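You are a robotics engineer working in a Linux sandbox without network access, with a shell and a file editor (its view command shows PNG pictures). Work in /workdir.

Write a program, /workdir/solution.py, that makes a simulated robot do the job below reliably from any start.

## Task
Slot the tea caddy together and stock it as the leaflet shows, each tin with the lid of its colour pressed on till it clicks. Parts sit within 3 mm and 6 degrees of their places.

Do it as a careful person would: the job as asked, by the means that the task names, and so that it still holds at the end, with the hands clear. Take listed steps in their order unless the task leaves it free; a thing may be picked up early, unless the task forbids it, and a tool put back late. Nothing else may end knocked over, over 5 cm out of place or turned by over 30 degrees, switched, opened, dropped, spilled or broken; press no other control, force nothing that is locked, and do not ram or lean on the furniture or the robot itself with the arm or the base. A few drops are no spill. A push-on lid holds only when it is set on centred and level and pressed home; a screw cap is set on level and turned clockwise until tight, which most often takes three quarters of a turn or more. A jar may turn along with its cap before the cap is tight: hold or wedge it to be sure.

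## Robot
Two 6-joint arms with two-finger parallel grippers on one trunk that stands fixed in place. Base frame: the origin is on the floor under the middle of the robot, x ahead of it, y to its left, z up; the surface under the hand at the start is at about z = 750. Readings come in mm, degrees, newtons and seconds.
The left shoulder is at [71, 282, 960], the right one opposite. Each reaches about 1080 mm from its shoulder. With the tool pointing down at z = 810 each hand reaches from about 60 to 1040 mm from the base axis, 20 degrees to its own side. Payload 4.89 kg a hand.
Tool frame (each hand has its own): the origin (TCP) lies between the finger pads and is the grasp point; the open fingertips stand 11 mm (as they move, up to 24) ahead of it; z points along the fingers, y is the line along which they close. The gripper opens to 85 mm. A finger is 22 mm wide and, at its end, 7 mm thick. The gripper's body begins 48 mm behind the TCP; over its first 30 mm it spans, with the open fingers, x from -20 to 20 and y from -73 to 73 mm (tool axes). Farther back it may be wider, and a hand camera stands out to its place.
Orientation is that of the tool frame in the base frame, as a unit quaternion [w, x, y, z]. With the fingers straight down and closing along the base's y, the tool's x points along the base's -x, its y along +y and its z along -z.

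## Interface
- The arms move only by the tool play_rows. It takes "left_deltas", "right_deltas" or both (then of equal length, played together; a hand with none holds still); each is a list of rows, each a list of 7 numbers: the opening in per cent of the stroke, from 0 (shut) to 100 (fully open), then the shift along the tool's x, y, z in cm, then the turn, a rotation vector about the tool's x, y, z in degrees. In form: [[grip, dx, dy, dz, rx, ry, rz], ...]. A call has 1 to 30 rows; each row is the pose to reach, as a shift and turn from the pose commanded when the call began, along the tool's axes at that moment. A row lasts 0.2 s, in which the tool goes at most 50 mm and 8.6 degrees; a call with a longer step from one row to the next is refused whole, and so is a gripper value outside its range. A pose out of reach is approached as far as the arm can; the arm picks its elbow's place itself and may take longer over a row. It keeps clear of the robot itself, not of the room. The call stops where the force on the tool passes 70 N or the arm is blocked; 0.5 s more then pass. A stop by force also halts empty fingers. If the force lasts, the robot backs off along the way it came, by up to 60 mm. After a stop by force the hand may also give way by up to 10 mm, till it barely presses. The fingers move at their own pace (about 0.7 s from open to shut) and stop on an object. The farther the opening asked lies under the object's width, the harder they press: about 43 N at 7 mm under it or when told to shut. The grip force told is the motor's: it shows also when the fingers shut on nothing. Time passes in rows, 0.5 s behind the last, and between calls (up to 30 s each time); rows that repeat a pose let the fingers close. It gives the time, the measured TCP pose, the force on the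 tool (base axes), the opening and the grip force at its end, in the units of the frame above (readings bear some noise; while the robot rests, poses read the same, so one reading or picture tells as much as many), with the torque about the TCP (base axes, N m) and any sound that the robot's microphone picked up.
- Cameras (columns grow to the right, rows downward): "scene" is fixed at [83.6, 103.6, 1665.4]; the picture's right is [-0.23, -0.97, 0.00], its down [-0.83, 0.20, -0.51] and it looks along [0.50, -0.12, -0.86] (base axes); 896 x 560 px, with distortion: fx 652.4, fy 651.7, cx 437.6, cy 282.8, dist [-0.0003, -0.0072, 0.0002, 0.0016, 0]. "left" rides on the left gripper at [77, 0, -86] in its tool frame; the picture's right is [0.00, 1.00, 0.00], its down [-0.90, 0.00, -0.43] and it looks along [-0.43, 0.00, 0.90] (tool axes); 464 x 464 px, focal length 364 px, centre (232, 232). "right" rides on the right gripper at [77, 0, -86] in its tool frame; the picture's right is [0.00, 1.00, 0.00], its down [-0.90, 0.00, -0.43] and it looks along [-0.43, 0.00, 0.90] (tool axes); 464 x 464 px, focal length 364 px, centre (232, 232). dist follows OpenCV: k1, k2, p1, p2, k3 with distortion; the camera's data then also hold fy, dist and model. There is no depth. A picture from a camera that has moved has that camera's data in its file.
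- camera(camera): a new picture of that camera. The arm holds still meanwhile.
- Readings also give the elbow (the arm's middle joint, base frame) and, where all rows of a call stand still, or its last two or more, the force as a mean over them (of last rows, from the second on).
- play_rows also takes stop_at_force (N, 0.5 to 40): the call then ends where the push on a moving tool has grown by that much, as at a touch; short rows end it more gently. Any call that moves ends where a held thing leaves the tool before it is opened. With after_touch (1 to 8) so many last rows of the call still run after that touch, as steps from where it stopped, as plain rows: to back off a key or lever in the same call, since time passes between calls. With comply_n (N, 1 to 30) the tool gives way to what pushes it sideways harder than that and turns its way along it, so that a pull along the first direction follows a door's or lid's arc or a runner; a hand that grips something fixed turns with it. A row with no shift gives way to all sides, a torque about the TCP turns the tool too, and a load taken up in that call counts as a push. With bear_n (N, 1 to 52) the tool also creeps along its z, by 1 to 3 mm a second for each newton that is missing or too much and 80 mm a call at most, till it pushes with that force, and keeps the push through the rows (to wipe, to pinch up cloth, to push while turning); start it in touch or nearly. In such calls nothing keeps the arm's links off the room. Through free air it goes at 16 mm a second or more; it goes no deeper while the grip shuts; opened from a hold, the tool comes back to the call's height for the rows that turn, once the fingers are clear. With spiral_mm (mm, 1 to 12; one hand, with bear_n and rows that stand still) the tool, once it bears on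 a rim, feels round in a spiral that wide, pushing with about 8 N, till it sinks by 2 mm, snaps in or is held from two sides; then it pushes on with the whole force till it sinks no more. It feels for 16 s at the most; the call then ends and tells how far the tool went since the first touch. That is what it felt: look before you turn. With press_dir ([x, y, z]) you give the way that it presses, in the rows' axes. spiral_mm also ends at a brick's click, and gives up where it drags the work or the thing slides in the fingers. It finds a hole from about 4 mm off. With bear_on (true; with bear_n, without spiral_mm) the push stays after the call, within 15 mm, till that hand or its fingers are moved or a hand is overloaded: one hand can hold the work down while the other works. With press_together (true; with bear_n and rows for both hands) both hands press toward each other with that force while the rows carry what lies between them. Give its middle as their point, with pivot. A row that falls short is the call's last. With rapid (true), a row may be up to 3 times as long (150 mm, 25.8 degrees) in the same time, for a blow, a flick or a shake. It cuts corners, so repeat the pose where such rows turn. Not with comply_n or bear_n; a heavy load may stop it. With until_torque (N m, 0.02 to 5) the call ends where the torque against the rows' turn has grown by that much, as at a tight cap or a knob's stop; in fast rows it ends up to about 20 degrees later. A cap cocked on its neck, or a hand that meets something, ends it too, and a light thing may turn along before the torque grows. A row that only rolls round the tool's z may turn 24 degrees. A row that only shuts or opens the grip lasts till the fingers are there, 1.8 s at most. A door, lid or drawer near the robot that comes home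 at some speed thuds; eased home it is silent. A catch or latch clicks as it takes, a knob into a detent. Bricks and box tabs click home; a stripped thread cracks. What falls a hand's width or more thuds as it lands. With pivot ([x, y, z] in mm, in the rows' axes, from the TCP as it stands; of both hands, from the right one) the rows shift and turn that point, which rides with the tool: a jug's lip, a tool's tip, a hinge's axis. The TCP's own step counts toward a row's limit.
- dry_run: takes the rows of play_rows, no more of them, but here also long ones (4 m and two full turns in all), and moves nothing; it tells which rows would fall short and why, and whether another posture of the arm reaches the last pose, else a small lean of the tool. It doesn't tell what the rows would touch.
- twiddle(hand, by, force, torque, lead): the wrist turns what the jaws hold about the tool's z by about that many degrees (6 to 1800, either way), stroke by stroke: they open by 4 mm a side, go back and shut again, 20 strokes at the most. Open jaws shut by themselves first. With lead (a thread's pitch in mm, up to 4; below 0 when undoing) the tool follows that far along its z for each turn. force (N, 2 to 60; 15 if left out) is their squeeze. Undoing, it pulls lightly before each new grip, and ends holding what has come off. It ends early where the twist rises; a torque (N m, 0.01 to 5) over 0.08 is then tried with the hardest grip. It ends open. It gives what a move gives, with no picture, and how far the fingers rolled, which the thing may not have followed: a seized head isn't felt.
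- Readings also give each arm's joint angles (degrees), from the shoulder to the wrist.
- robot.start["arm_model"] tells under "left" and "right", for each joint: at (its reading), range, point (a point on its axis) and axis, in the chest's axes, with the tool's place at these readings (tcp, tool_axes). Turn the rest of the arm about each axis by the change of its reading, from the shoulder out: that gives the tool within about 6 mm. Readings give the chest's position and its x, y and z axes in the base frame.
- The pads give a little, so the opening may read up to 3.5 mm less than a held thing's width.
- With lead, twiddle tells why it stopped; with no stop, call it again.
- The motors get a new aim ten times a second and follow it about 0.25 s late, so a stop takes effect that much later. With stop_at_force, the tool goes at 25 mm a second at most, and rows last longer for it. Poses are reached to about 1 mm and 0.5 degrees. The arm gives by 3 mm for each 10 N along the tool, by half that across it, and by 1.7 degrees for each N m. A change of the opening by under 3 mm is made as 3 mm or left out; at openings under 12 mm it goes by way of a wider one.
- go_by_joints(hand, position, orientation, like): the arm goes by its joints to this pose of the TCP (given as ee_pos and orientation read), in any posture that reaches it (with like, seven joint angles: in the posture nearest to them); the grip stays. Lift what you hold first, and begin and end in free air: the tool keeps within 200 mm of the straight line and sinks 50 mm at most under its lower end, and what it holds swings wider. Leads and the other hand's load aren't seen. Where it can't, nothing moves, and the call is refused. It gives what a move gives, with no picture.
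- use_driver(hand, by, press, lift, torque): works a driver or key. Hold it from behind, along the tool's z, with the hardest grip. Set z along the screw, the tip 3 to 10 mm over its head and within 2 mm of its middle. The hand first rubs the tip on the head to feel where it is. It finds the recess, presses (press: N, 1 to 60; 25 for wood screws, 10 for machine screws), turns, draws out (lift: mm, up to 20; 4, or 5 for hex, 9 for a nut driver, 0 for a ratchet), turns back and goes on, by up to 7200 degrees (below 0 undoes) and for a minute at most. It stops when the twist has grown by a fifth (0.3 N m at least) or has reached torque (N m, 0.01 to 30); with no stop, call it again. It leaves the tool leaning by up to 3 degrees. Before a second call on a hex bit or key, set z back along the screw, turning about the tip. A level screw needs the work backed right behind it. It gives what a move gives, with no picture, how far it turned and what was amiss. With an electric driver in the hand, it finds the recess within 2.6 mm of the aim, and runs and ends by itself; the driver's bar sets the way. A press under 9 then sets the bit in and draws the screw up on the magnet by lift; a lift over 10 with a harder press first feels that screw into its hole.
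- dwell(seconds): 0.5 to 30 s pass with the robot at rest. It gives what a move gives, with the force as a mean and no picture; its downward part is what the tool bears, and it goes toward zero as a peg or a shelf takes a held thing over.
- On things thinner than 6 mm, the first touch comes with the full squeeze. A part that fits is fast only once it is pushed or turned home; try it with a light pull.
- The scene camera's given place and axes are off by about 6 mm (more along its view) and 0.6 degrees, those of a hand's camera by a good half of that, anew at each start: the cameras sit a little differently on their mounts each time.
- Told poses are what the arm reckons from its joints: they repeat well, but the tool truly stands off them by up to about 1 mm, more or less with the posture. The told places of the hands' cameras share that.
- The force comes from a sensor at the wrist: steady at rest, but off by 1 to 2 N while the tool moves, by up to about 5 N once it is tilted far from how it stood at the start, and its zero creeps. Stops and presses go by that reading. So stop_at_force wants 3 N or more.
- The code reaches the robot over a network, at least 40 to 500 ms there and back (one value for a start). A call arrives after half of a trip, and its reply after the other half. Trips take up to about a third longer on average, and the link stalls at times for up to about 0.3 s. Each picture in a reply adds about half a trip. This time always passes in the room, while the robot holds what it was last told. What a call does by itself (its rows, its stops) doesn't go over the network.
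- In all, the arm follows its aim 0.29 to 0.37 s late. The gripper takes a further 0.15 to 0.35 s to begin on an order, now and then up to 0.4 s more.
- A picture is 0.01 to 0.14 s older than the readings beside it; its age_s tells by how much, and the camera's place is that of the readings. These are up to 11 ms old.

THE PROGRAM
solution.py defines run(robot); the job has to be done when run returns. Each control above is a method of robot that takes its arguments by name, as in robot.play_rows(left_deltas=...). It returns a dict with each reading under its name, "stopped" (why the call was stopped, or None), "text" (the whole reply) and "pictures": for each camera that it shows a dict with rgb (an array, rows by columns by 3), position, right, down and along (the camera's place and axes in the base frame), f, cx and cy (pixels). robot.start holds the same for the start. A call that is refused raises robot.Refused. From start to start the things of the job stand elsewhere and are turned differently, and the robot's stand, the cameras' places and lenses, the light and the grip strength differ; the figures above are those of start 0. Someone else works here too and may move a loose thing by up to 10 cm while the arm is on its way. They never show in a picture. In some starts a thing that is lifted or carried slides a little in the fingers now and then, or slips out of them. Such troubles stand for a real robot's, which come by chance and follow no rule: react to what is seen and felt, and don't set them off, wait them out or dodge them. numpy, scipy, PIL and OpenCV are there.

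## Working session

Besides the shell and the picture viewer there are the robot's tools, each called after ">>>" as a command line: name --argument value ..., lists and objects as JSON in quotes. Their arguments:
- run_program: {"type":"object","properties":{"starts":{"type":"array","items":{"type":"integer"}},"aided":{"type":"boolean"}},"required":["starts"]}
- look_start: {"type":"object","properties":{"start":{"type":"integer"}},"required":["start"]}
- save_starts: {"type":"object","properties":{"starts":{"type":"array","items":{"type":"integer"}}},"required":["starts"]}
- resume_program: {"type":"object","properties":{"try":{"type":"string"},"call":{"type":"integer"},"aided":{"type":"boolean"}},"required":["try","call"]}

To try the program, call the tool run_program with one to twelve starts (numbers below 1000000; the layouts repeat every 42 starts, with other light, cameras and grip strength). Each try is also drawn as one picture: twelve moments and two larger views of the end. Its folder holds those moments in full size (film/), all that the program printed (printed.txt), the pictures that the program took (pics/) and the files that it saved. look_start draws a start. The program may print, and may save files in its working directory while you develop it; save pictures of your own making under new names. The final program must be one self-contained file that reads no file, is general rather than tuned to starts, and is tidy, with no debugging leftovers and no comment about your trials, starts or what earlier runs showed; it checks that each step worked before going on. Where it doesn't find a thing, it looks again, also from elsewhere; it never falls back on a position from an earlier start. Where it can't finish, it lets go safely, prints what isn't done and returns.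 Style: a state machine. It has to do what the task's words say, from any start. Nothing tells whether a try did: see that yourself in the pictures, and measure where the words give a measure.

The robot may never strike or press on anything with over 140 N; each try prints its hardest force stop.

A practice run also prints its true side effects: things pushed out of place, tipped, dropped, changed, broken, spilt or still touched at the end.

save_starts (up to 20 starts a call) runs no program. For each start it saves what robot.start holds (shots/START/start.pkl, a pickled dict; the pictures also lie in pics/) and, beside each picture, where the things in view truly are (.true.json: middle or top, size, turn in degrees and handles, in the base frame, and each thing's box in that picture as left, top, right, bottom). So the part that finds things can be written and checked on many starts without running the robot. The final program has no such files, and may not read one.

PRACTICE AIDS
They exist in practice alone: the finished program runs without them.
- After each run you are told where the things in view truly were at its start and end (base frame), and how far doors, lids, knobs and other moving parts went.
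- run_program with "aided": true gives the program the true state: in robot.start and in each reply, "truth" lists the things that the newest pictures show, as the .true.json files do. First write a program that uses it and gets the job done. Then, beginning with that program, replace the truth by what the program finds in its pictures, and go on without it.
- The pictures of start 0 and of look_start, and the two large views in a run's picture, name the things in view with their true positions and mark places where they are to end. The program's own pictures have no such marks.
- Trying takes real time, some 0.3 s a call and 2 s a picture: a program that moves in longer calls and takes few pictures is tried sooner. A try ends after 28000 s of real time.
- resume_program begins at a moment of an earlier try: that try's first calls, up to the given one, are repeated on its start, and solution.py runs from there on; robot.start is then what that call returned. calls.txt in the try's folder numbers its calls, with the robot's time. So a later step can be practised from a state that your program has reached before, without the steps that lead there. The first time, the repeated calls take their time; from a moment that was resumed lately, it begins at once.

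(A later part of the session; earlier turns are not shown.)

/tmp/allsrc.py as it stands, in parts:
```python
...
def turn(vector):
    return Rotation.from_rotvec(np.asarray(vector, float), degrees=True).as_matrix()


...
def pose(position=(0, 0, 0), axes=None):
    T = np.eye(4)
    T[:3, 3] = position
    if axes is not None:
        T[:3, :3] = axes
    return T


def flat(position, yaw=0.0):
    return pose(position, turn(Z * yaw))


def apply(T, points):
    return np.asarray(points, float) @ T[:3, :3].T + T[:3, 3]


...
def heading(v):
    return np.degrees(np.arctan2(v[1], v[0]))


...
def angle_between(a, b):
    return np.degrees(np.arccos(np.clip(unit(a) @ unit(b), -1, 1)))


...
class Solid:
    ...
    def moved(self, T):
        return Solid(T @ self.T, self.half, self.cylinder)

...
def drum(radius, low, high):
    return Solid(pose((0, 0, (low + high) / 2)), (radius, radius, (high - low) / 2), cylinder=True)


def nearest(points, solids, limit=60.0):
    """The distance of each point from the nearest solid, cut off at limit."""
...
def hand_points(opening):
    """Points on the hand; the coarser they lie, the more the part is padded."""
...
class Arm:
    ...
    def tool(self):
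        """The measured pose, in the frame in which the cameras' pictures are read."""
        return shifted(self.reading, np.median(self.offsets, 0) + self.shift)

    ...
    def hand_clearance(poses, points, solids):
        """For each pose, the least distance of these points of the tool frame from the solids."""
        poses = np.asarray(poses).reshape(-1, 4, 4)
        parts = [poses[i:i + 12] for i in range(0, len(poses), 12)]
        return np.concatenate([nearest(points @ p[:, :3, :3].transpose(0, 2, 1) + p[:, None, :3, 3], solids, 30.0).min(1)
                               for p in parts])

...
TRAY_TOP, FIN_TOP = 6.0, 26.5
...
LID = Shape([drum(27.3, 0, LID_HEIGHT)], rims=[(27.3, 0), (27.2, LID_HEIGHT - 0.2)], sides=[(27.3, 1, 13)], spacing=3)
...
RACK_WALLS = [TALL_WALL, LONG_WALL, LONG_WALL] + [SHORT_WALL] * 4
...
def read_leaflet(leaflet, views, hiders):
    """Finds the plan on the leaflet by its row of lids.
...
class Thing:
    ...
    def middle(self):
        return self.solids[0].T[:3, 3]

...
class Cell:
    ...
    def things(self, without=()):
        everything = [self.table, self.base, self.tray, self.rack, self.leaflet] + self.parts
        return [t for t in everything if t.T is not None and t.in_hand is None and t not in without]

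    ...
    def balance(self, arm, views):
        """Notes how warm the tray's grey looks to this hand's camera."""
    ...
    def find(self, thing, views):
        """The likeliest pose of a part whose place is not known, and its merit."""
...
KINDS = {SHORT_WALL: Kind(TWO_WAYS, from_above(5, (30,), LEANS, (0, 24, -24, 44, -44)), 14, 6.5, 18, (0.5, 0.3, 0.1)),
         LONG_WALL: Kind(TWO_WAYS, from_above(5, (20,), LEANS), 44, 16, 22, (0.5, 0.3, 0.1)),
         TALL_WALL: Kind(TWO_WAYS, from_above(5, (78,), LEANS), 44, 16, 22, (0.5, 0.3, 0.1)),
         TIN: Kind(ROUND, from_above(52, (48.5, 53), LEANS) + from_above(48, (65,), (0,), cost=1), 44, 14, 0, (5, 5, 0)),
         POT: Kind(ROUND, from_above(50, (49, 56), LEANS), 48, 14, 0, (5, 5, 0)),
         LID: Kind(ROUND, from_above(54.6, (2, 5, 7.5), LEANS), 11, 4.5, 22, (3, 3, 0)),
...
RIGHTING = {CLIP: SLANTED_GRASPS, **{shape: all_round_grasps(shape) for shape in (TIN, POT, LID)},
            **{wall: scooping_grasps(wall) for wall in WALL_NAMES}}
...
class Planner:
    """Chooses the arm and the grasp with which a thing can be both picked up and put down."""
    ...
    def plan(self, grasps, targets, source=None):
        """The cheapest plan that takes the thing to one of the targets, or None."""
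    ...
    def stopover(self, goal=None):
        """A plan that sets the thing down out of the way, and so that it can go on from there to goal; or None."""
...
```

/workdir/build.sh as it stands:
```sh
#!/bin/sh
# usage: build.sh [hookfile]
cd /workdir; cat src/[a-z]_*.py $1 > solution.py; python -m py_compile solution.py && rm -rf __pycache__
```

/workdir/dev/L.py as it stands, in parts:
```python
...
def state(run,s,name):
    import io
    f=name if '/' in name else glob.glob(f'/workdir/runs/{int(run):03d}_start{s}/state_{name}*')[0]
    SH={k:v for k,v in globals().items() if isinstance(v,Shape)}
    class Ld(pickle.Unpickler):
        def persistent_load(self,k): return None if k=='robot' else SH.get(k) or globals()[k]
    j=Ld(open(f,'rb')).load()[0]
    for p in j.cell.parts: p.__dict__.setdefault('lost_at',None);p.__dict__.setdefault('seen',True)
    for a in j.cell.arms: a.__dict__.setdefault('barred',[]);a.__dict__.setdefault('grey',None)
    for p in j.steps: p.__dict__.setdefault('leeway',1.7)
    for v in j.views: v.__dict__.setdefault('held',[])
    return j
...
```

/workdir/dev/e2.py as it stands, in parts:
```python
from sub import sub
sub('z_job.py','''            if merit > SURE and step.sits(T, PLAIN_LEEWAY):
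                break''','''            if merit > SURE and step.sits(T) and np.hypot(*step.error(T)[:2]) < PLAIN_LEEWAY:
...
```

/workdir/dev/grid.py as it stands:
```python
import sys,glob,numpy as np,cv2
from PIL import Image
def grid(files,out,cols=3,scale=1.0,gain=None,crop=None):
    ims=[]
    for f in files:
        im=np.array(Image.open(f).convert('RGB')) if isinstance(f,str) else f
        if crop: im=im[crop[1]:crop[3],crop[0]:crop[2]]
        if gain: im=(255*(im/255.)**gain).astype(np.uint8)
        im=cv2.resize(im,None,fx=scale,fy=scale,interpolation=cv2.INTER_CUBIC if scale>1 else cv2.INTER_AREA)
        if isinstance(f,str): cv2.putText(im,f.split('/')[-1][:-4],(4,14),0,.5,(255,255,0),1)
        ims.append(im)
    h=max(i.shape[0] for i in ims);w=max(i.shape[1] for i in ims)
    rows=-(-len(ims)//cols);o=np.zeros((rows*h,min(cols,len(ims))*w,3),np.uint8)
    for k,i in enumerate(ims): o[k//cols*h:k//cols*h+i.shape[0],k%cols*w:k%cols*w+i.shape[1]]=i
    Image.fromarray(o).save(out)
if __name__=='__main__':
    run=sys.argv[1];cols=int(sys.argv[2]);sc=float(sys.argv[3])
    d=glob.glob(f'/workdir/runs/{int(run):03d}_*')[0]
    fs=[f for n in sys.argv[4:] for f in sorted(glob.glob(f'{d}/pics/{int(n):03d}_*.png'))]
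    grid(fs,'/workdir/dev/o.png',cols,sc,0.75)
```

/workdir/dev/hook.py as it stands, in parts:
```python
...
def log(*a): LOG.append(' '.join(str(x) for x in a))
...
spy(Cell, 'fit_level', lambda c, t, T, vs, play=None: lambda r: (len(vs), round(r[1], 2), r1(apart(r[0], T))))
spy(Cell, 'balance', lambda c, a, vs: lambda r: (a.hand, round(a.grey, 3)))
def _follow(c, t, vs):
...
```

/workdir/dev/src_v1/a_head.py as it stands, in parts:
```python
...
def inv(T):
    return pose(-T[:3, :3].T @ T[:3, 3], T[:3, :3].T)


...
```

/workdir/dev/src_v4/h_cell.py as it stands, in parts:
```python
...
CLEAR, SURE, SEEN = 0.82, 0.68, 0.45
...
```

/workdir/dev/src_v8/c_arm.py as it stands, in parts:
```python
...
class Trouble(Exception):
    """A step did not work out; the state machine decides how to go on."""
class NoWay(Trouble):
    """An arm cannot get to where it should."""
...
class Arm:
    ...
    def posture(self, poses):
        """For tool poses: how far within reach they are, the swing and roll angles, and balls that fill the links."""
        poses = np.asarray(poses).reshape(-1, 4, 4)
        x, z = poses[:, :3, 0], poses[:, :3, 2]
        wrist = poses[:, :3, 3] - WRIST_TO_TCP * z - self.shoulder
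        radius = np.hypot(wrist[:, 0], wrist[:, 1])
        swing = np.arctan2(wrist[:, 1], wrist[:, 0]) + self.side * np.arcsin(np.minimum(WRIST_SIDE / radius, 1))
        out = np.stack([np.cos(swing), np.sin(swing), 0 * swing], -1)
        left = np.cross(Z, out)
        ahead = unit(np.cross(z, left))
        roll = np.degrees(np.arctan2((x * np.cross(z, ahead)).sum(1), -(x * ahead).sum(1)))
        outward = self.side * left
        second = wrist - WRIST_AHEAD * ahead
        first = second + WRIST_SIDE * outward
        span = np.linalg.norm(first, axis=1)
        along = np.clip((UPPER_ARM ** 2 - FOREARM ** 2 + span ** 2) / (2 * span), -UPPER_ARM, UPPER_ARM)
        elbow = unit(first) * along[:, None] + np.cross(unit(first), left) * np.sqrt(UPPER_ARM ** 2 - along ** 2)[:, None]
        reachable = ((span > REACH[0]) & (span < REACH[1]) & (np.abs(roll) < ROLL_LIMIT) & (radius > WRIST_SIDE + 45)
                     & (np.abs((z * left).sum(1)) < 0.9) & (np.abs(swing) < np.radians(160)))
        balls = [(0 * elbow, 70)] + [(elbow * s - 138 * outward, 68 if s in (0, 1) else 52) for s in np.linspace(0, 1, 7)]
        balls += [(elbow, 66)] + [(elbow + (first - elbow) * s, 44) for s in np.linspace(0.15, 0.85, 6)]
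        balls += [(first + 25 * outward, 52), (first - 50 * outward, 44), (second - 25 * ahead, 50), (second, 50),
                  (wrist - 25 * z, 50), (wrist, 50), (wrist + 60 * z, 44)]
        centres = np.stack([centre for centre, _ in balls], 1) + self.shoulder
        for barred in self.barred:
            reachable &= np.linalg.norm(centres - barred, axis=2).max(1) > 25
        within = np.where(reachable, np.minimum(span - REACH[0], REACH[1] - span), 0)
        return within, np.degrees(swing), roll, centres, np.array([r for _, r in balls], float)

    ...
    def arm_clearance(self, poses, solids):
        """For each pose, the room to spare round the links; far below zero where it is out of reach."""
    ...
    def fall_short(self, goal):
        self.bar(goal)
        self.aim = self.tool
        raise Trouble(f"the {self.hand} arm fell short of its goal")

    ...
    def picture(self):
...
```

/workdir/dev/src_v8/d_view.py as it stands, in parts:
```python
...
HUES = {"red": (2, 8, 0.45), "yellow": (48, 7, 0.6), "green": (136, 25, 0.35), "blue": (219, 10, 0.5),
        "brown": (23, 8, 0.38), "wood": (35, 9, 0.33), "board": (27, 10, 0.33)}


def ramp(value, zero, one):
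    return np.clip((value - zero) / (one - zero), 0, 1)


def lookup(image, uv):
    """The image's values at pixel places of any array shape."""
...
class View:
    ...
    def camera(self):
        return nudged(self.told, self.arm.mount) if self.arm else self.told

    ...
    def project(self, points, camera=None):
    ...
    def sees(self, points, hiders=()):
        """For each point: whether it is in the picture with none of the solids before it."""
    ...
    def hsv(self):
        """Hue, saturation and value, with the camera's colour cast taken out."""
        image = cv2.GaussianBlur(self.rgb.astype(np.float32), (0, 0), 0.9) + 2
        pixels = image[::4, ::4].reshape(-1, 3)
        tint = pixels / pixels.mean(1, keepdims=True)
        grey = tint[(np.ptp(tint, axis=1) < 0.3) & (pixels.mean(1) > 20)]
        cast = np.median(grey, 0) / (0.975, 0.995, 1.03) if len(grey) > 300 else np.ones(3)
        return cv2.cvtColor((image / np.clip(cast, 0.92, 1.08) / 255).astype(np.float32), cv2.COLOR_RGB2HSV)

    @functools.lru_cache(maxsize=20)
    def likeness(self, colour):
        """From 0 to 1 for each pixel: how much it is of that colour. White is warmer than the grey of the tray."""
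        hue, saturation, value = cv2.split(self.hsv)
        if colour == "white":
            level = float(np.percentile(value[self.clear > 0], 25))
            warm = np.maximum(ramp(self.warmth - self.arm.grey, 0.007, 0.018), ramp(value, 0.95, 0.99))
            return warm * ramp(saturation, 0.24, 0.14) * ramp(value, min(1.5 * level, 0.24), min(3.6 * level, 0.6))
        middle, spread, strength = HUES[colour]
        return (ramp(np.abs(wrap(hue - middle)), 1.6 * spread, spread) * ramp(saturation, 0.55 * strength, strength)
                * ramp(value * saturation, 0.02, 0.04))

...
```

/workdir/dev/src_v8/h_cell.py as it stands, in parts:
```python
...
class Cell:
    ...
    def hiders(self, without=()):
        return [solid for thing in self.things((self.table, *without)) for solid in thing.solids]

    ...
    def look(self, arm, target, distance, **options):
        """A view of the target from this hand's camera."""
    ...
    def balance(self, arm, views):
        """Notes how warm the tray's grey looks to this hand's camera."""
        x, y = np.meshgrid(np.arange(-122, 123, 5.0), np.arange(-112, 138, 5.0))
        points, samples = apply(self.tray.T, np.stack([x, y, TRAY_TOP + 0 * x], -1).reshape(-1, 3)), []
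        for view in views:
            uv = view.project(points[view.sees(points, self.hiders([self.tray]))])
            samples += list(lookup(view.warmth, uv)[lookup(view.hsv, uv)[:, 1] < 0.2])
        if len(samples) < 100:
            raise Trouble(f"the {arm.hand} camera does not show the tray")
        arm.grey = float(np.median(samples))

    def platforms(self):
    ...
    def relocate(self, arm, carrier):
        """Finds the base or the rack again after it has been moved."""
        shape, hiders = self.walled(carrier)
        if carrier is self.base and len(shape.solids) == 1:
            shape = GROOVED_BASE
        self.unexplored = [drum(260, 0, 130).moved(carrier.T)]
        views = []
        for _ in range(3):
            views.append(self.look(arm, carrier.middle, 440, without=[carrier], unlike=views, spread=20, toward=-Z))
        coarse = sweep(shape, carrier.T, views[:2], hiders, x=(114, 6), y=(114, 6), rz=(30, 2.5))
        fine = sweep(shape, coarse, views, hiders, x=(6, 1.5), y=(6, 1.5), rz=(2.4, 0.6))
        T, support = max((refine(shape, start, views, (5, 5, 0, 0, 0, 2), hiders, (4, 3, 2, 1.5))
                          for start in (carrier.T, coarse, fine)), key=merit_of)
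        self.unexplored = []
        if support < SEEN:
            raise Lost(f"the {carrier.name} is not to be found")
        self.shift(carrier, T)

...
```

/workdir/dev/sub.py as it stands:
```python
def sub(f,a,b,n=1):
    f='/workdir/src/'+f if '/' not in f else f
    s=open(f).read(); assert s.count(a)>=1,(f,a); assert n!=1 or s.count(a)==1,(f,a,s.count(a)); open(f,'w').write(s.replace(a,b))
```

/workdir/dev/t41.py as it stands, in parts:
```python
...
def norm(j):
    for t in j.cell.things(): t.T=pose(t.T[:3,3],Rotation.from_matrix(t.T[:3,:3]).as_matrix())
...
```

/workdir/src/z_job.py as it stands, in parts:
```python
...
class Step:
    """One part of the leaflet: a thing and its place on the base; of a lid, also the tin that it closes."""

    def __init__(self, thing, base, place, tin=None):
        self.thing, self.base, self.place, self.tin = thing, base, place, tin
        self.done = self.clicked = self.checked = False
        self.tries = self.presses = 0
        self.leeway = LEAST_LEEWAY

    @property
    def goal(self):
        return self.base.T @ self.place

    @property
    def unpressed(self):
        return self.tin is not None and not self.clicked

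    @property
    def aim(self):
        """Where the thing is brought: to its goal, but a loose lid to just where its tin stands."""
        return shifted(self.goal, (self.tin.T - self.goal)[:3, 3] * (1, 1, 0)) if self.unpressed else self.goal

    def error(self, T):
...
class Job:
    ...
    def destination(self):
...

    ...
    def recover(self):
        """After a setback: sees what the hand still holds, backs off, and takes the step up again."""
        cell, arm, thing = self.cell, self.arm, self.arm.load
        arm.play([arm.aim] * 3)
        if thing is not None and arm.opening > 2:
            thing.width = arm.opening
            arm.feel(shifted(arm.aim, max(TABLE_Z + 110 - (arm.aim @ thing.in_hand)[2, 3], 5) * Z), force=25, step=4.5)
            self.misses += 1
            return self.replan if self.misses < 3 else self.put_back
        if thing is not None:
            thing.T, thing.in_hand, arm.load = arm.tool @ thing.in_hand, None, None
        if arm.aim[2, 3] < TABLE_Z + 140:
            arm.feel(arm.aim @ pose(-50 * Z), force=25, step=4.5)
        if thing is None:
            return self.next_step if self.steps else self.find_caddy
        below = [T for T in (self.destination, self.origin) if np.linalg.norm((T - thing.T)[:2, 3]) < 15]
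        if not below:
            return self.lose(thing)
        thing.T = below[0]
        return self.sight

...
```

```bash
cd /workdir/dev && cp -r ../src src_v9 && cat > e1.py <<'E'
from sub import sub
sub('d_view.py','''    @property
    def warmth(self):
        """For each pixel: how far its red exceeds its blue, as a share of its brightness."""
        red, green, blue = cv2.split(cv2.GaussianBlur(self.rgb.astype(np.float32), (0, 0), 1.3))
        return (red - blue) / (red + green + blue + 6)
''','''    @property
    def tint(self):
        """For each pixel: its red, green and blue as multiples of their mean."""
        image = cv2.GaussianBlur(self.rgb.astype(np.float32), (0, 0), 1.3) + 2
        return image / image.mean(2, keepdims=True)
''')
sub('d_view.py','''        """Hue, saturation and value, with the camera's colour cast taken out."""
        image = cv2.GaussianBlur(self.rgb.astype(np.float32), (0, 0), 0.9) + 2
        pixels = image[::4, ::4].reshape(-1, 3)
        tint = pixels / pixels.mean(1, keepdims=True)
        grey = tint[(np.ptp(tint, axis=1) < 0.3) & (pixels.mean(1) > 20)]
        cast = np.median(grey, 0) / (0.975, 0.995, 1.03) if len(grey) > 300 else np.ones(3)
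        return cv2.cvtColor((image / np.clip(cast, 0.92, 1.08) / 255).astype(np.float32), cv2.COLOR_RGB2HSV)
''','''        """Hue, saturation and value without the camera's colour cast, as the tray tells it, or else the whole picture."""
        image = cv2.GaussianBlur(self.rgb.astype(np.float32), (0, 0), 0.9) + 2
        balanced = self.arm and self.arm.grey is not None
        cast = self.arm.grey / TRAY_TINT if balanced else np.median(self.tint[::4, ::4], (0, 1))
        return cv2.cvtColor((image / cast / 255).astype(np.float32), cv2.COLOR_RGB2HSV)
''')
sub('d_view.py','''            warm = np.maximum(ramp(self.warmth - self.arm.grey, 0.007, 0.018), ramp(value, 0.95, 0.99))
''','''            red, _, blue = cv2.split(self.tint - self.arm.grey)
            warm = np.maximum(ramp(red - blue, 0.021, 0.054), ramp(value, 0.95, 0.99))
''')
sub('d_view.py','''"board": (27, 10, 0.33)}
''','''"board": (27, 10, 0.33)}
TRAY_TINT = (0.95, 1.0, 1.05)
''')
sub('h_cell.py','''"""Notes how warm the tray's grey looks to this hand's camera."""''','''"""Notes what tint the tray's grey has for this hand's camera."""''')
sub('h_cell.py','''        points, samples = apply(self.tray.T, np.stack([x, y, TRAY_TOP + 0 * x], -1).reshape(-1, 3)), []
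        for view in views:
            uv = view.project(points[view.sees(points, self.hiders([self.tray]))])
            samples += list(lookup(view.warmth, uv)[lookup(view.hsv, uv)[:, 1] < 0.2])
        if len(samples) < 100:
            raise Trouble(f"the {arm.hand} camera does not show the tray")
        arm.grey = float(np.median(samples))
''','''        points, hiders = apply(self.tray.T, np.stack([x, y, TRAY_TOP + 0 * x], -1).reshape(-1, 3)), self.hiders([self.tray])
        tints = np.vstack([lookup(view.tint, view.project(points[view.sees(points, hiders)])) for view in views])
        if len(tints) < 100:
            raise Trouble(f"the {arm.hand} camera does not show the tray")
        spread = np.abs(tints - np.median(tints, 0)).max(1)
        arm.grey = np.median(tints[spread <= np.percentile(spread, 70)], 0)
''')
sub('h_cell.py','''        self.unexplored = [drum(260, 0, 130).moved(carrier.T)]
        views = []
        for _ in range(3):
            views.append(self.look(arm, carrier.middle, 440, without=[carrier], unlike=views, spread=20, toward=-Z))
''','''        known, views = self.unexplored, []
        self.unexplored = known + [drum(260, 0, 130).moved(carrier.T)]
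        try:
            for _ in range(3):
                views.append(self.look(arm, carrier.middle, 440, without=[carrier], unlike=views, spread=20, toward=-Z))
        finally:
            self.unexplored = known
''')
sub('h_cell.py','''        self.unexplored = []
        if support < SEEN:
''','''        if support < SEEN:
''')
sub('c_arm.py','''        raise Trouble(f"the {self.hand} arm fell short of its goal")''','''        raise NoWay(f"the {self.hand} arm fell short of its goal")''')
sub('c_arm.py','''        balls += [(elbow, 66)] + [(elbow + (first - elbow) * s, 44) for s in np.linspace(0.15, 0.85, 6)]
''','''        balls += [(elbow + (first - elbow) * s, 65) for s in np.linspace(0, 1, 10)]
''')
sub('z_job.py','''            return self.next_step if self.steps else self.find_caddy
''','''            return self.find_caddy if not self.steps else self.find_stock if cell.unexplored else self.next_step
''')
E
python e1.py && sed -i "s/for a in j.cell.arms: a.__dict__.setdefault('barred',\[\]);a.__dict__.setdefault('grey',None)/for a in j.cell.arms:\n        a.__dict__.setdefault('barred',[]);a.__dict__.setdefault('grey',None)\n        if isinstance(a.grey,float): a.grey=np.float32([1+1.5*a.grey,1,1-1.5*a.grey])\n        a.barred=[b for b in a.barred if len(b)==len(a.posture(a.aim)[4])]/" L.py && sed -i "s/(a.hand, round(a.grey, 3))/(a.hand, np.round(a.grey, 3))/" hook.py && cat > t2.py <<'E'
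from L import *
from multiprocessing import Pool
def one(d):
    run,s=int(d.split('/')[-1][:3]),int(d.split('start')[1]);out=[]
    for f in sorted(glob.glob(d+'/state_*_carry.pkl')):
        j=state(run,s,f);c=j.cell;a=j.arm;t=j.thing
        if t.in_hand is None: continue
        room=c.room()
        P=[j.origin@inv(t.in_hand),j.destination@inv(t.in_hand)]
        P+=[P[0]@pose(-75*Z)]
        sp=a.arm_clearance(P,room)
        w,_,_,cen,rad=a.posture(P)
        cl=(nearest(cen,room,130.)-rad)
        out.append((run,s,int(f.split('state_')[1][:3]),t.name,a.hand,sp.min(),cl[:,8:18].min(),cl[:,18:].min()))
    return out
ds=sorted(glob.glob('/workdir/runs/03[2-6]_*'))
with Pool(2) as p: R=sum(p.map(one,ds),[])
pickle.dump(R,open('/tmp/cl.pkl','wb'))
print(len(R))
for r in sorted(R,key=lambda r:r[6])[:25]: print(*r[:5],np.array(r[5:]))
print('wrist');
for r in sorted(R,key=lambda r:r[7])[:10]: print(*r[:5],np.array(r[5:]))
E
time python t2.py
```

```text
multiprocessing.pool.RemoteTraceback: 
"""
Traceback (most recent call last):
  File "/workdir/dev/t2.py", line 6, in one
    j=state(run,s,f);c=j.cell;a=j.arm;t=j.thing
  File "/workdir/dev/L.py", line 72, in state
    a.barred=[b for b in a.barred if len(b)==len(a.posture(a.aim)[4])]
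                                                 ~~~~~~~~~^^^^^^^
  File "/tmp/allsrc.py", line 291, in posture
    reachable &= np.linalg.norm(centres - barred, axis=2).max(1) > 25
                                ~~~~~~~~^~~~~~~~
ValueError: operands could not be broadcast together with shapes (1,25,3) (22,3) 
"""

The above exception was the direct cause of the following exception:

Traceback (most recent call last):
  File "/workdir/dev/t2.py", line 17, in <module>
    with Pool(2) as p: R=sum(p.map(one,ds),[])
                             ~~~~~^^^^^^^^
ValueError: operands could not be broadcast together with shapes (1,25,3) (22,3) 

real	0m5.149s
user	0m6.135s
sys	0m0.899s
```

```bash
cd /workdir/dev && sed -i "s/a.barred=\[b for b in a.barred if len(b)==len(a.posture(a.aim)\[4\])\]/a.barred=[b for b in a.barred if len(b)==25]/" L.py && time python t2.py
```

```text
1273
35 131 439 yellow lid right [-10.36   1.64  13.76]
36 151 358 green lid left [-1.74 10.26 16.29]
34 129 307 yellow tin left [ 0.44 12.44 24.78]
32 87 293 yellow tin left [ 0.45 12.45 24.76]
35 132 316 green lid left [ 4.38 16.38 34.57]
32 90 345 green lid left [ 4.45 16.45 34.54]
33 101 407 green lid left [ 4.94 16.94 37.97]
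35 131 230 brown name clip right [ 5.39 17.39 24.88]
32 89 238 brown name clip right [ 5.62 17.62 25.  ]
36 141 285 blue name clip left [ 1.91 19.2  13.91]
33 99 322 blue name clip left [ 2.5  19.87 14.5 ]
33 105 210 white name clip left [ 9.62 21.62 26.66]
36 147 217 white name clip right [ 0.36 21.7  12.36]
33 103 261 brown name clip right [ 4.08 21.79 23.21]
36 145 268 brown name clip right [ 2.59 22.12 23.58]
36 140 209 white name clip left [10.47 22.47 33.12]
33 85 413 blue pot left [10.52 22.52 43.95]
36 145 415 red lid left [11.47 23.47 43.31]
33 103 405 red lid left [12.59 24.59 42.41]
32 84 205 white name clip left [13.55 25.55 31.66]
33 102 445 yellow lid right [10.5  26.33 22.5 ]
34 108 341 green lid right [ 9.71 26.38 21.71]
35 126 207 white name clip left [14.84 26.84 33.2 ]
34 110 354 yellow tin left [15.05 27.05 51.5 ]
36 144 391 yellow lid right [11.45 27.25 23.45]
wrist
36 147 217 white name clip right [ 0.36 21.7  12.36]
34 114 299 red tin left [ 1.4 32.  13.4]
35 131 439 yellow lid right [-10.36   1.64  13.76]
36 141 285 blue name clip left [ 1.91 19.2  13.91]
33 99 322 blue name clip left [ 2.5  19.87 14.5 ]
36 151 358 green lid left [-1.74 10.26 16.29]
33 104 216 white name clip left [ 8.64 30.08 20.64]
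35 127 401 blue pot left [ 9.54 53.6  21.54]
34 108 341 green lid right [ 9.71 26.38 21.71]
32 89 281 blue name clip right [10.14 29.9  22.14]
real	0m3.459s
user	0m5.256s
sys	0m0.564s
```

```bash
cd /workdir/dev && ls ../runs/035_start131 | grep -E 'state_4[2-3]' | tr '\n' ' '; cat > t1.py <<'E'
from L import *
def show(j):
    c=j.cell;t=j.thing;p=Planner(c,t);t0=time.time()
    pl=p.plan(KINDS[t.shape].grasps,[j.step.aim]);kind='final'
    if pl is None: pl=p.stopover(j.step.aim);kind='stop'
    print(t.name,apply(inv(c.table.T),t.middle),kind,pl and (pl.arm.hand,round(pl.cost,1),round(angle_between((t.T@pl.turn@pl.grasp.tool)[:3,2],-Z))),round(time.time()-t0,1))
f=sorted(glob.glob('/workdir/runs/035_start131/state_4[0-3]*_choose.pkl'))[-1]
show(state(35,131,f))
for n in ('334','420'):
    j=state(36,151,n+'_choose');show(j)
    j.cell.right.calibrated=True;show(j)
# finder with new balance
for run,s in ((36,146),(36,151),(33,96),(32,84),(34,106)):
    f=sorted(glob.glob(f'/workdir/runs/0{run}_start{s}/state_*_find_stock.pkl'))[0]
    j=state(run,s,f);c=j.cell;c.balance(c.left,j.views)
    print(s,c.left.grey,read_leaflet(c.leaflet.T,j.views,c.hiders([c.leaflet]))[1:])
    out=[]
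    for t in [p for p in c.parts if p.T is None]:
        t.T,m=c.find(t,j.views);out.append(round(m,2))
    print(np.array(out));print(np.array([float(x) for x in re.findall(r'find \D+ \d+ ([\d.]+)',open(f'/workdir/runs/0{run}_start{s}/log.txt').read())[:15]]))
E
time python t1.py
```

```text
state_425_check.pkl state_427_sight.pkl state_429_choose.pkl state_439_carry.pkl yellow lid [628.43 420.7    7.01] final ('right', np.float64(27.7), 38) 1.5
green lid [601.92 165.84  13.  ] stop ('left', np.float64(17.6), 35) 4.2
green lid [601.92 165.84  13.  ] final ('right', np.float64(11.9), 15) 0.5
yellow lid [654.6  267.55   7.  ] stop None 2.1
yellow lid [654.6  267.55   7.  ] stop None 5.8
146 [0.93 1.01 1.06] (['green', 'red', 'yellow'], ['white', 'brown', 'blue'])
[0.86 0.81 0.85 0.74 0.82 0.67 0.92 0.87 0.8  0.46 0.74 0.89]
[0.86 0.81 0.82 0.73 0.82 0.71 0.92 0.88 0.84 0.46 0.57 0.57 0.6  0.73 0.78]
151 [0.97 1.02 1.01] (['green', 'red', 'yellow'], ['white', 'brown', 'blue'])
[0.94 0.93 0.96 0.8  0.9  0.8  0.96 0.96 0.9  0.78 0.75 0.91]
[0.94 0.93 0.96 0.74 0.9  0.83 0.96 0.96 0.89 0.79 0.75 0.9 ]
96 [1.02 1.01 0.96] (['green', 'red', 'yellow'], ['white', 'brown', 'blue'])
[0.94 0.92 0.96 0.81 0.92 0.9  0.96 0.84 0.92 0.93 0.89 0.87]
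[0.94 0.92 0.95 0.8  0.92 0.9  0.96 0.85 0.92 0.93 0.88 0.87 0.85]
84 [0.99 1.06 0.95] (['green', 'red', 'yellow'], ['white', 'brown', 'blue'])
[0.97 0.96 0.95 0.82 0.95 0.84 0.94 0.95 0.9  0.89 0.86 0.85]
[0.97 0.96 0.95 0.82 0.95 0.84 0.94 0.95 0.9  0.93 0.86 0.85 0.91 0.89]
106 [0.95 1.01 1.04] (['green', 'red', 'yellow'], ['white', 'brown', 'blue'])
[0.96 0.95 0.97 0.72 0.87 0.9  0.91 0.78 0.9  0.84 0.94 0.85]
[0.96 0.95 0.97 0.72 0.87 0.9  0.91 0.78 0.9  0.86 0.94 0.85]
real	1m6.501s
user	1m6.402s
sys	0m0.269s
```

```bash
cd /workdir/dev && grep -E "find (yellow|green) lid" ../runs/034_start109/log.txt; grep -A8 "sight yellow lid" ../runs/034_start109/log.txt | cut -c1-120; cat > t1.py <<'E'
from L import *
j=state(36,151,'420_choose');c=j.cell;c.right.calibrated=True;t=j.thing
print(c.table.T,t.T,apply(inv(c.table.T),c.tray.T[:3,3]))
for o in c.things([t]):
    if o in c.parts and np.linalg.norm(o.middle-t.middle)<200: print(o.name,apply(inv(c.table.T),o.middle))
p=Planner(c,t)
for arm in c.arms:
  for g in KINDS[LID].grasps+RIGHTING[LID]:
    poses=t.T@p.turns@g.tool
    sp=np.min([arm.arm_clearance(P,p.room) for P in (poses,poses@pose(-75*Z),pose(100*Z)@poses)],0)
    hc=arm.hand_clearance(poses,hand_points(61),p.room)
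    hc=np.where((poses[:,2,2]>-.3),-9,hc)
    ok=(hc>0.7)
    if ok.any() and sp[ok].max()>-15:
        i=np.flatnonzero(ok)[sp[ok].argmax()]
        w,_,_,cen,rad=arm.posture(poses[i]);cl=(nearest(cen,p.room,130.)-rad)[0]
        print(arm.hand,round(angle_between(g.tool[:3,2],-Z)),g.tool[:3,3],'turn',i,'spare',sp[i].round(1),'hand',hc[i].round(1),'within',w.round(),'ball',3+cl[3:].argmin(),cl[3:].min().round(1))
E
time python t1.py
```

```text
   find green lid 16 0.93 ([602.1, 165.1, 6.0], 0)
   find yellow lid 16 0.96 ([655.0, 267.6, -0.0], 0)
sight yellow lid call 369 pic 93 t 874 
   fit yellow lid 1 0.95 [0.8, 0.0]
   busy None
   busy 2.7
sight blue pot call 371 pic 94 t 878 
   fit blue pot 1 0.98 [0.4, 0.0]
   busy 38.9
   busy None
   plan left STOPOVER 9.6 lean 28 open 61.0
--
sight yellow lid call 387 pic 98 t 916 
   fit yellow lid 1 0.9 [0.0, 0.0]
   busy None
   busy 1.2
   plan right final 15.5 lean 28 open 65.6
   fit_level 1 0.98 [0.5, 0.0]
   fit yellow lid 2 0.89 [0.3, 0.0]
   fit_level 1 0.98 [0.3, 0.0]
   fit_held [0.0, -0.6, 0.4]
[[  0.71   0.71   0.   227.46]
 [ -0.71   0.71   0.   -15.07]
 [  0.     0.     1.   748.68]
 [  0.     0.     0.     1.  ]] [[   1.     -0.     -0.    879.63]
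 [   0.      1.      0.   -288.48]
 [   0.     -0.      1.    748.68]
 [   0.      0.      0.      1.  ]] [489.03 189.31   0.  ]
brown pot [631.01 392.54  35.  ]
blue pot [563.43 306.36  41.  ]
right 15 [-5.21  0.   24.28] turn 22 spare -8.9 hand 3.3 within [133.] ball 18 3.1
right 15 [-5.21  0.   27.28] turn 22 spare -8.9 hand 3.3 within [133.] ball 18 3.1
right 15 [-5.21  0.   29.78] turn 22 spare -8.9 hand 3.3 within [133.] ball 18 3.1
right 15 [-3.14  0.   26.43] turn 22 spare -10.6 hand 1.3 within [131.] ball 18 1.4
right 15 [-4.95  0.   26.43] turn 22 spare -9.1 hand 3.0 within [133.] ball 18 2.9
real	0m10.117s
user	0m8.876s
sys	0m1.379s
```

```bash
cd /workdir/dev && cat > t2.py <<'E'
import L
from L import *
from multiprocessing import Pool
def one(k):
    rng=np.random.default_rng(k)
    ds=sorted(glob.glob('/workdir/runs/03[2-5]_*'));d=ds[rng.integers(len(ds))]
    run,s=int(d.split('/')[-1][:3]),int(d.split('start')[1])
    j=state(run,s,sorted(glob.glob(d+'/state_*_finish.pkl'))[0]);c=j.cell
    name=['yellow lid','yellow lid','blue name clip','blue pot','yellow tin'][k%5]
    step=next(st for st in j.steps if st.thing.name==name);t=step.thing
    for st in j.steps[j.steps.index(step):]: st.thing.T=None
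    u,v=rng.uniform(645,664),rng.uniform(30,520)
    t.T=c.table.T@flat((u,v,0),rng.uniform(0,180));step.clicked=False
    if nearest(apply(t.T,t.shape.skin),c.tray.solids).min()<0.5: return None
    res=[]
    for m in (12.,5.):
        L.ARM_MARGIN=m
        p=Planner(c,t);pl=p.plan(KINDS[t.shape].grasps,[step.aim]) or p.stopover(step.aim)
        res.append(pl is not None)
        if pl: break
    L.ARM_MARGIN=12.
    return s,name,round(heading(c.table.T[:3,0])),round(u),round(v),t.T[:2,3].round().tolist(),res
with Pool(2) as p: R=[r for r in p.map(one,range(150),1) if r]
print(len(R),sum(r[-1][0] for r in R),sum(r[-1][-1] for r in R))
for r in R:
    if not r[-1][0]: print(r)
E
time timeout 570 python t2.py
```

```text
multiprocessing.pool.RemoteTraceback: 
"""
Traceback (most recent call last):
  File "/workdir/dev/t2.py", line 8, in one
    j=state(run,s,sorted(glob.glob(d+'/state_*_finish.pkl'))[0]);c=j.cell
                  ~~~~~~~~~~~~~~~~~~~~~~~~~~~~~~~~~~~~~~~~~~^^^
IndexError: list index out of range
"""

The above exception was the direct cause of the following exception:

Traceback (most recent call last):
  File "/workdir/dev/t2.py", line 23, in <module>
    with Pool(2) as p: R=[r for r in p.map(one,range(150),1) if r]
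                                     ~~~~~^^^^^^^^^^^^^^^^^^
IndexError: list index out of range

real	1m41.362s
user	3m8.577s
sys	0m1.062s
```

```bash
cd /workdir/dev && sed -i "s#glob.glob('/workdir/runs/03\[2-5\]_\*')#(d for d in glob.glob('/workdir/runs/03[2-5]_*') if glob.glob(d+'/state_*_finish.pkl'))#; s#sorted((d for#sorted(list(d for#" t2.py && time timeout 570 python t2.py; ls ../runs/03[2-5]_*/state_*finish.pkl | wc -l
```

```text
144 133 135
(132, 'blue name clip', -45, 651, 429, [1096.0, -66.0], [False, False])
(129, 'yellow tin', -45, 655, 508, [1085.0, -10.0], [False, False])
(89, 'yellow lid', -45, 654, 488, [1072.0, -26.0], [False, False])
(89, 'blue name clip', -45, 653, 451, [1045.0, -52.0], [False, False])
(85, 'yellow lid', -45, 645, 511, [1079.0, -2.0], [False, False])
(87, 'yellow tin', -45, 655, 454, [1048.0, -49.0], [False, True])
(90, 'yellow tin', -45, 646, 482, [1131.0, -23.0], [False, False])
(87, 'yellow lid', -45, 649, 477, [1060.0, -28.0], [False, False])
(100, 'yellow lid', -45, 662, 499, [1120.0, -57.0], [False, False])
(134, 'yellow tin', -45, 660, 505, [1053.0, 18.0], [False, True])
(107, 'yellow lid', -45, 650, 456, [1081.0, -80.0], [False, False])
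47
real	1m46.682s
user	3m23.344s
sys	0m1.129s
```

```bash
cd /workdir/dev && cat > t3.py <<'E'
from L import *
seen={}
for d in sorted(glob.glob('/workdir/runs/03[2-6]_*')):
    run,s=int(d.split('/')[-1][:3]),int(d.split('start')[1])
    if s%42 in seen: continue
    j=state(run,s,sorted(glob.glob(d+'/state_*_sight.pkl'))[0]);c=j.cell
    seen[s%42]=[(s%42,t.name,round(heading(c.table.T[:3,0])),*apply(inv(c.table.T),t.middle)[:2].round(),*t.middle[:2].round(),min(np.linalg.norm((t.middle-a.shoulder)[:2]) for a in c.arms).round()) for t in c.parts if t.shape not in RACK_WALLS and t.T is not None]
A=sum(seen.values(),[])
for r in sorted(A,key=lambda r:-r[-1])[:14]: print(*r)
print(len(seen))
import matplotlib
E
python t3.py 2>&1 | head -20
```

```text
6 blue pot -45 563.0 406.0 1019.0 -18.0 1039.0
23 yellow tin -45 531.0 449.0 991.0 -1.0 1021.0
19 brown name clip -45 611.0 461.0 1020.0 -85.0 1016.0
26 white pot -45 621.0 350.0 986.0 7.0 1013.0
6 white pot -45 645.0 338.0 1028.0 -124.0 1012.0
1 brown pot -45 561.0 457.0 982.0 19.0 1005.0
3 yellow lid -45 559.0 445.0 974.0 12.0 1001.0
21 brown pot -45 613.0 436.0 970.0 2.0 1001.0
26 green lid -45 537.0 495.0 1029.0 169.0 1001.0
4 white pot -45 596.0 473.0 982.0 41.0 997.0
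10 white name clip -45 600.0 448.0 970.0 19.0 994.0
5 brown pot -45 546.0 450.0 969.0 23.0 992.0
8 brown pot -45 586.0 479.0 979.0 50.0 991.0
0 green lid -45 626.0 403.0 956.0 -32.0 977.0
32
Traceback (most recent call last):
  File "/workdir/dev/t3.py", line 11, in <module>
    import matplotlib
ModuleNotFoundError: No module named 'matplotlib'
```

```bash
cd /workdir && ./build.sh dev/hook.py && python -c "import ast;ast.parse(open('solution.py').read())"
```

```text
(no output)
```

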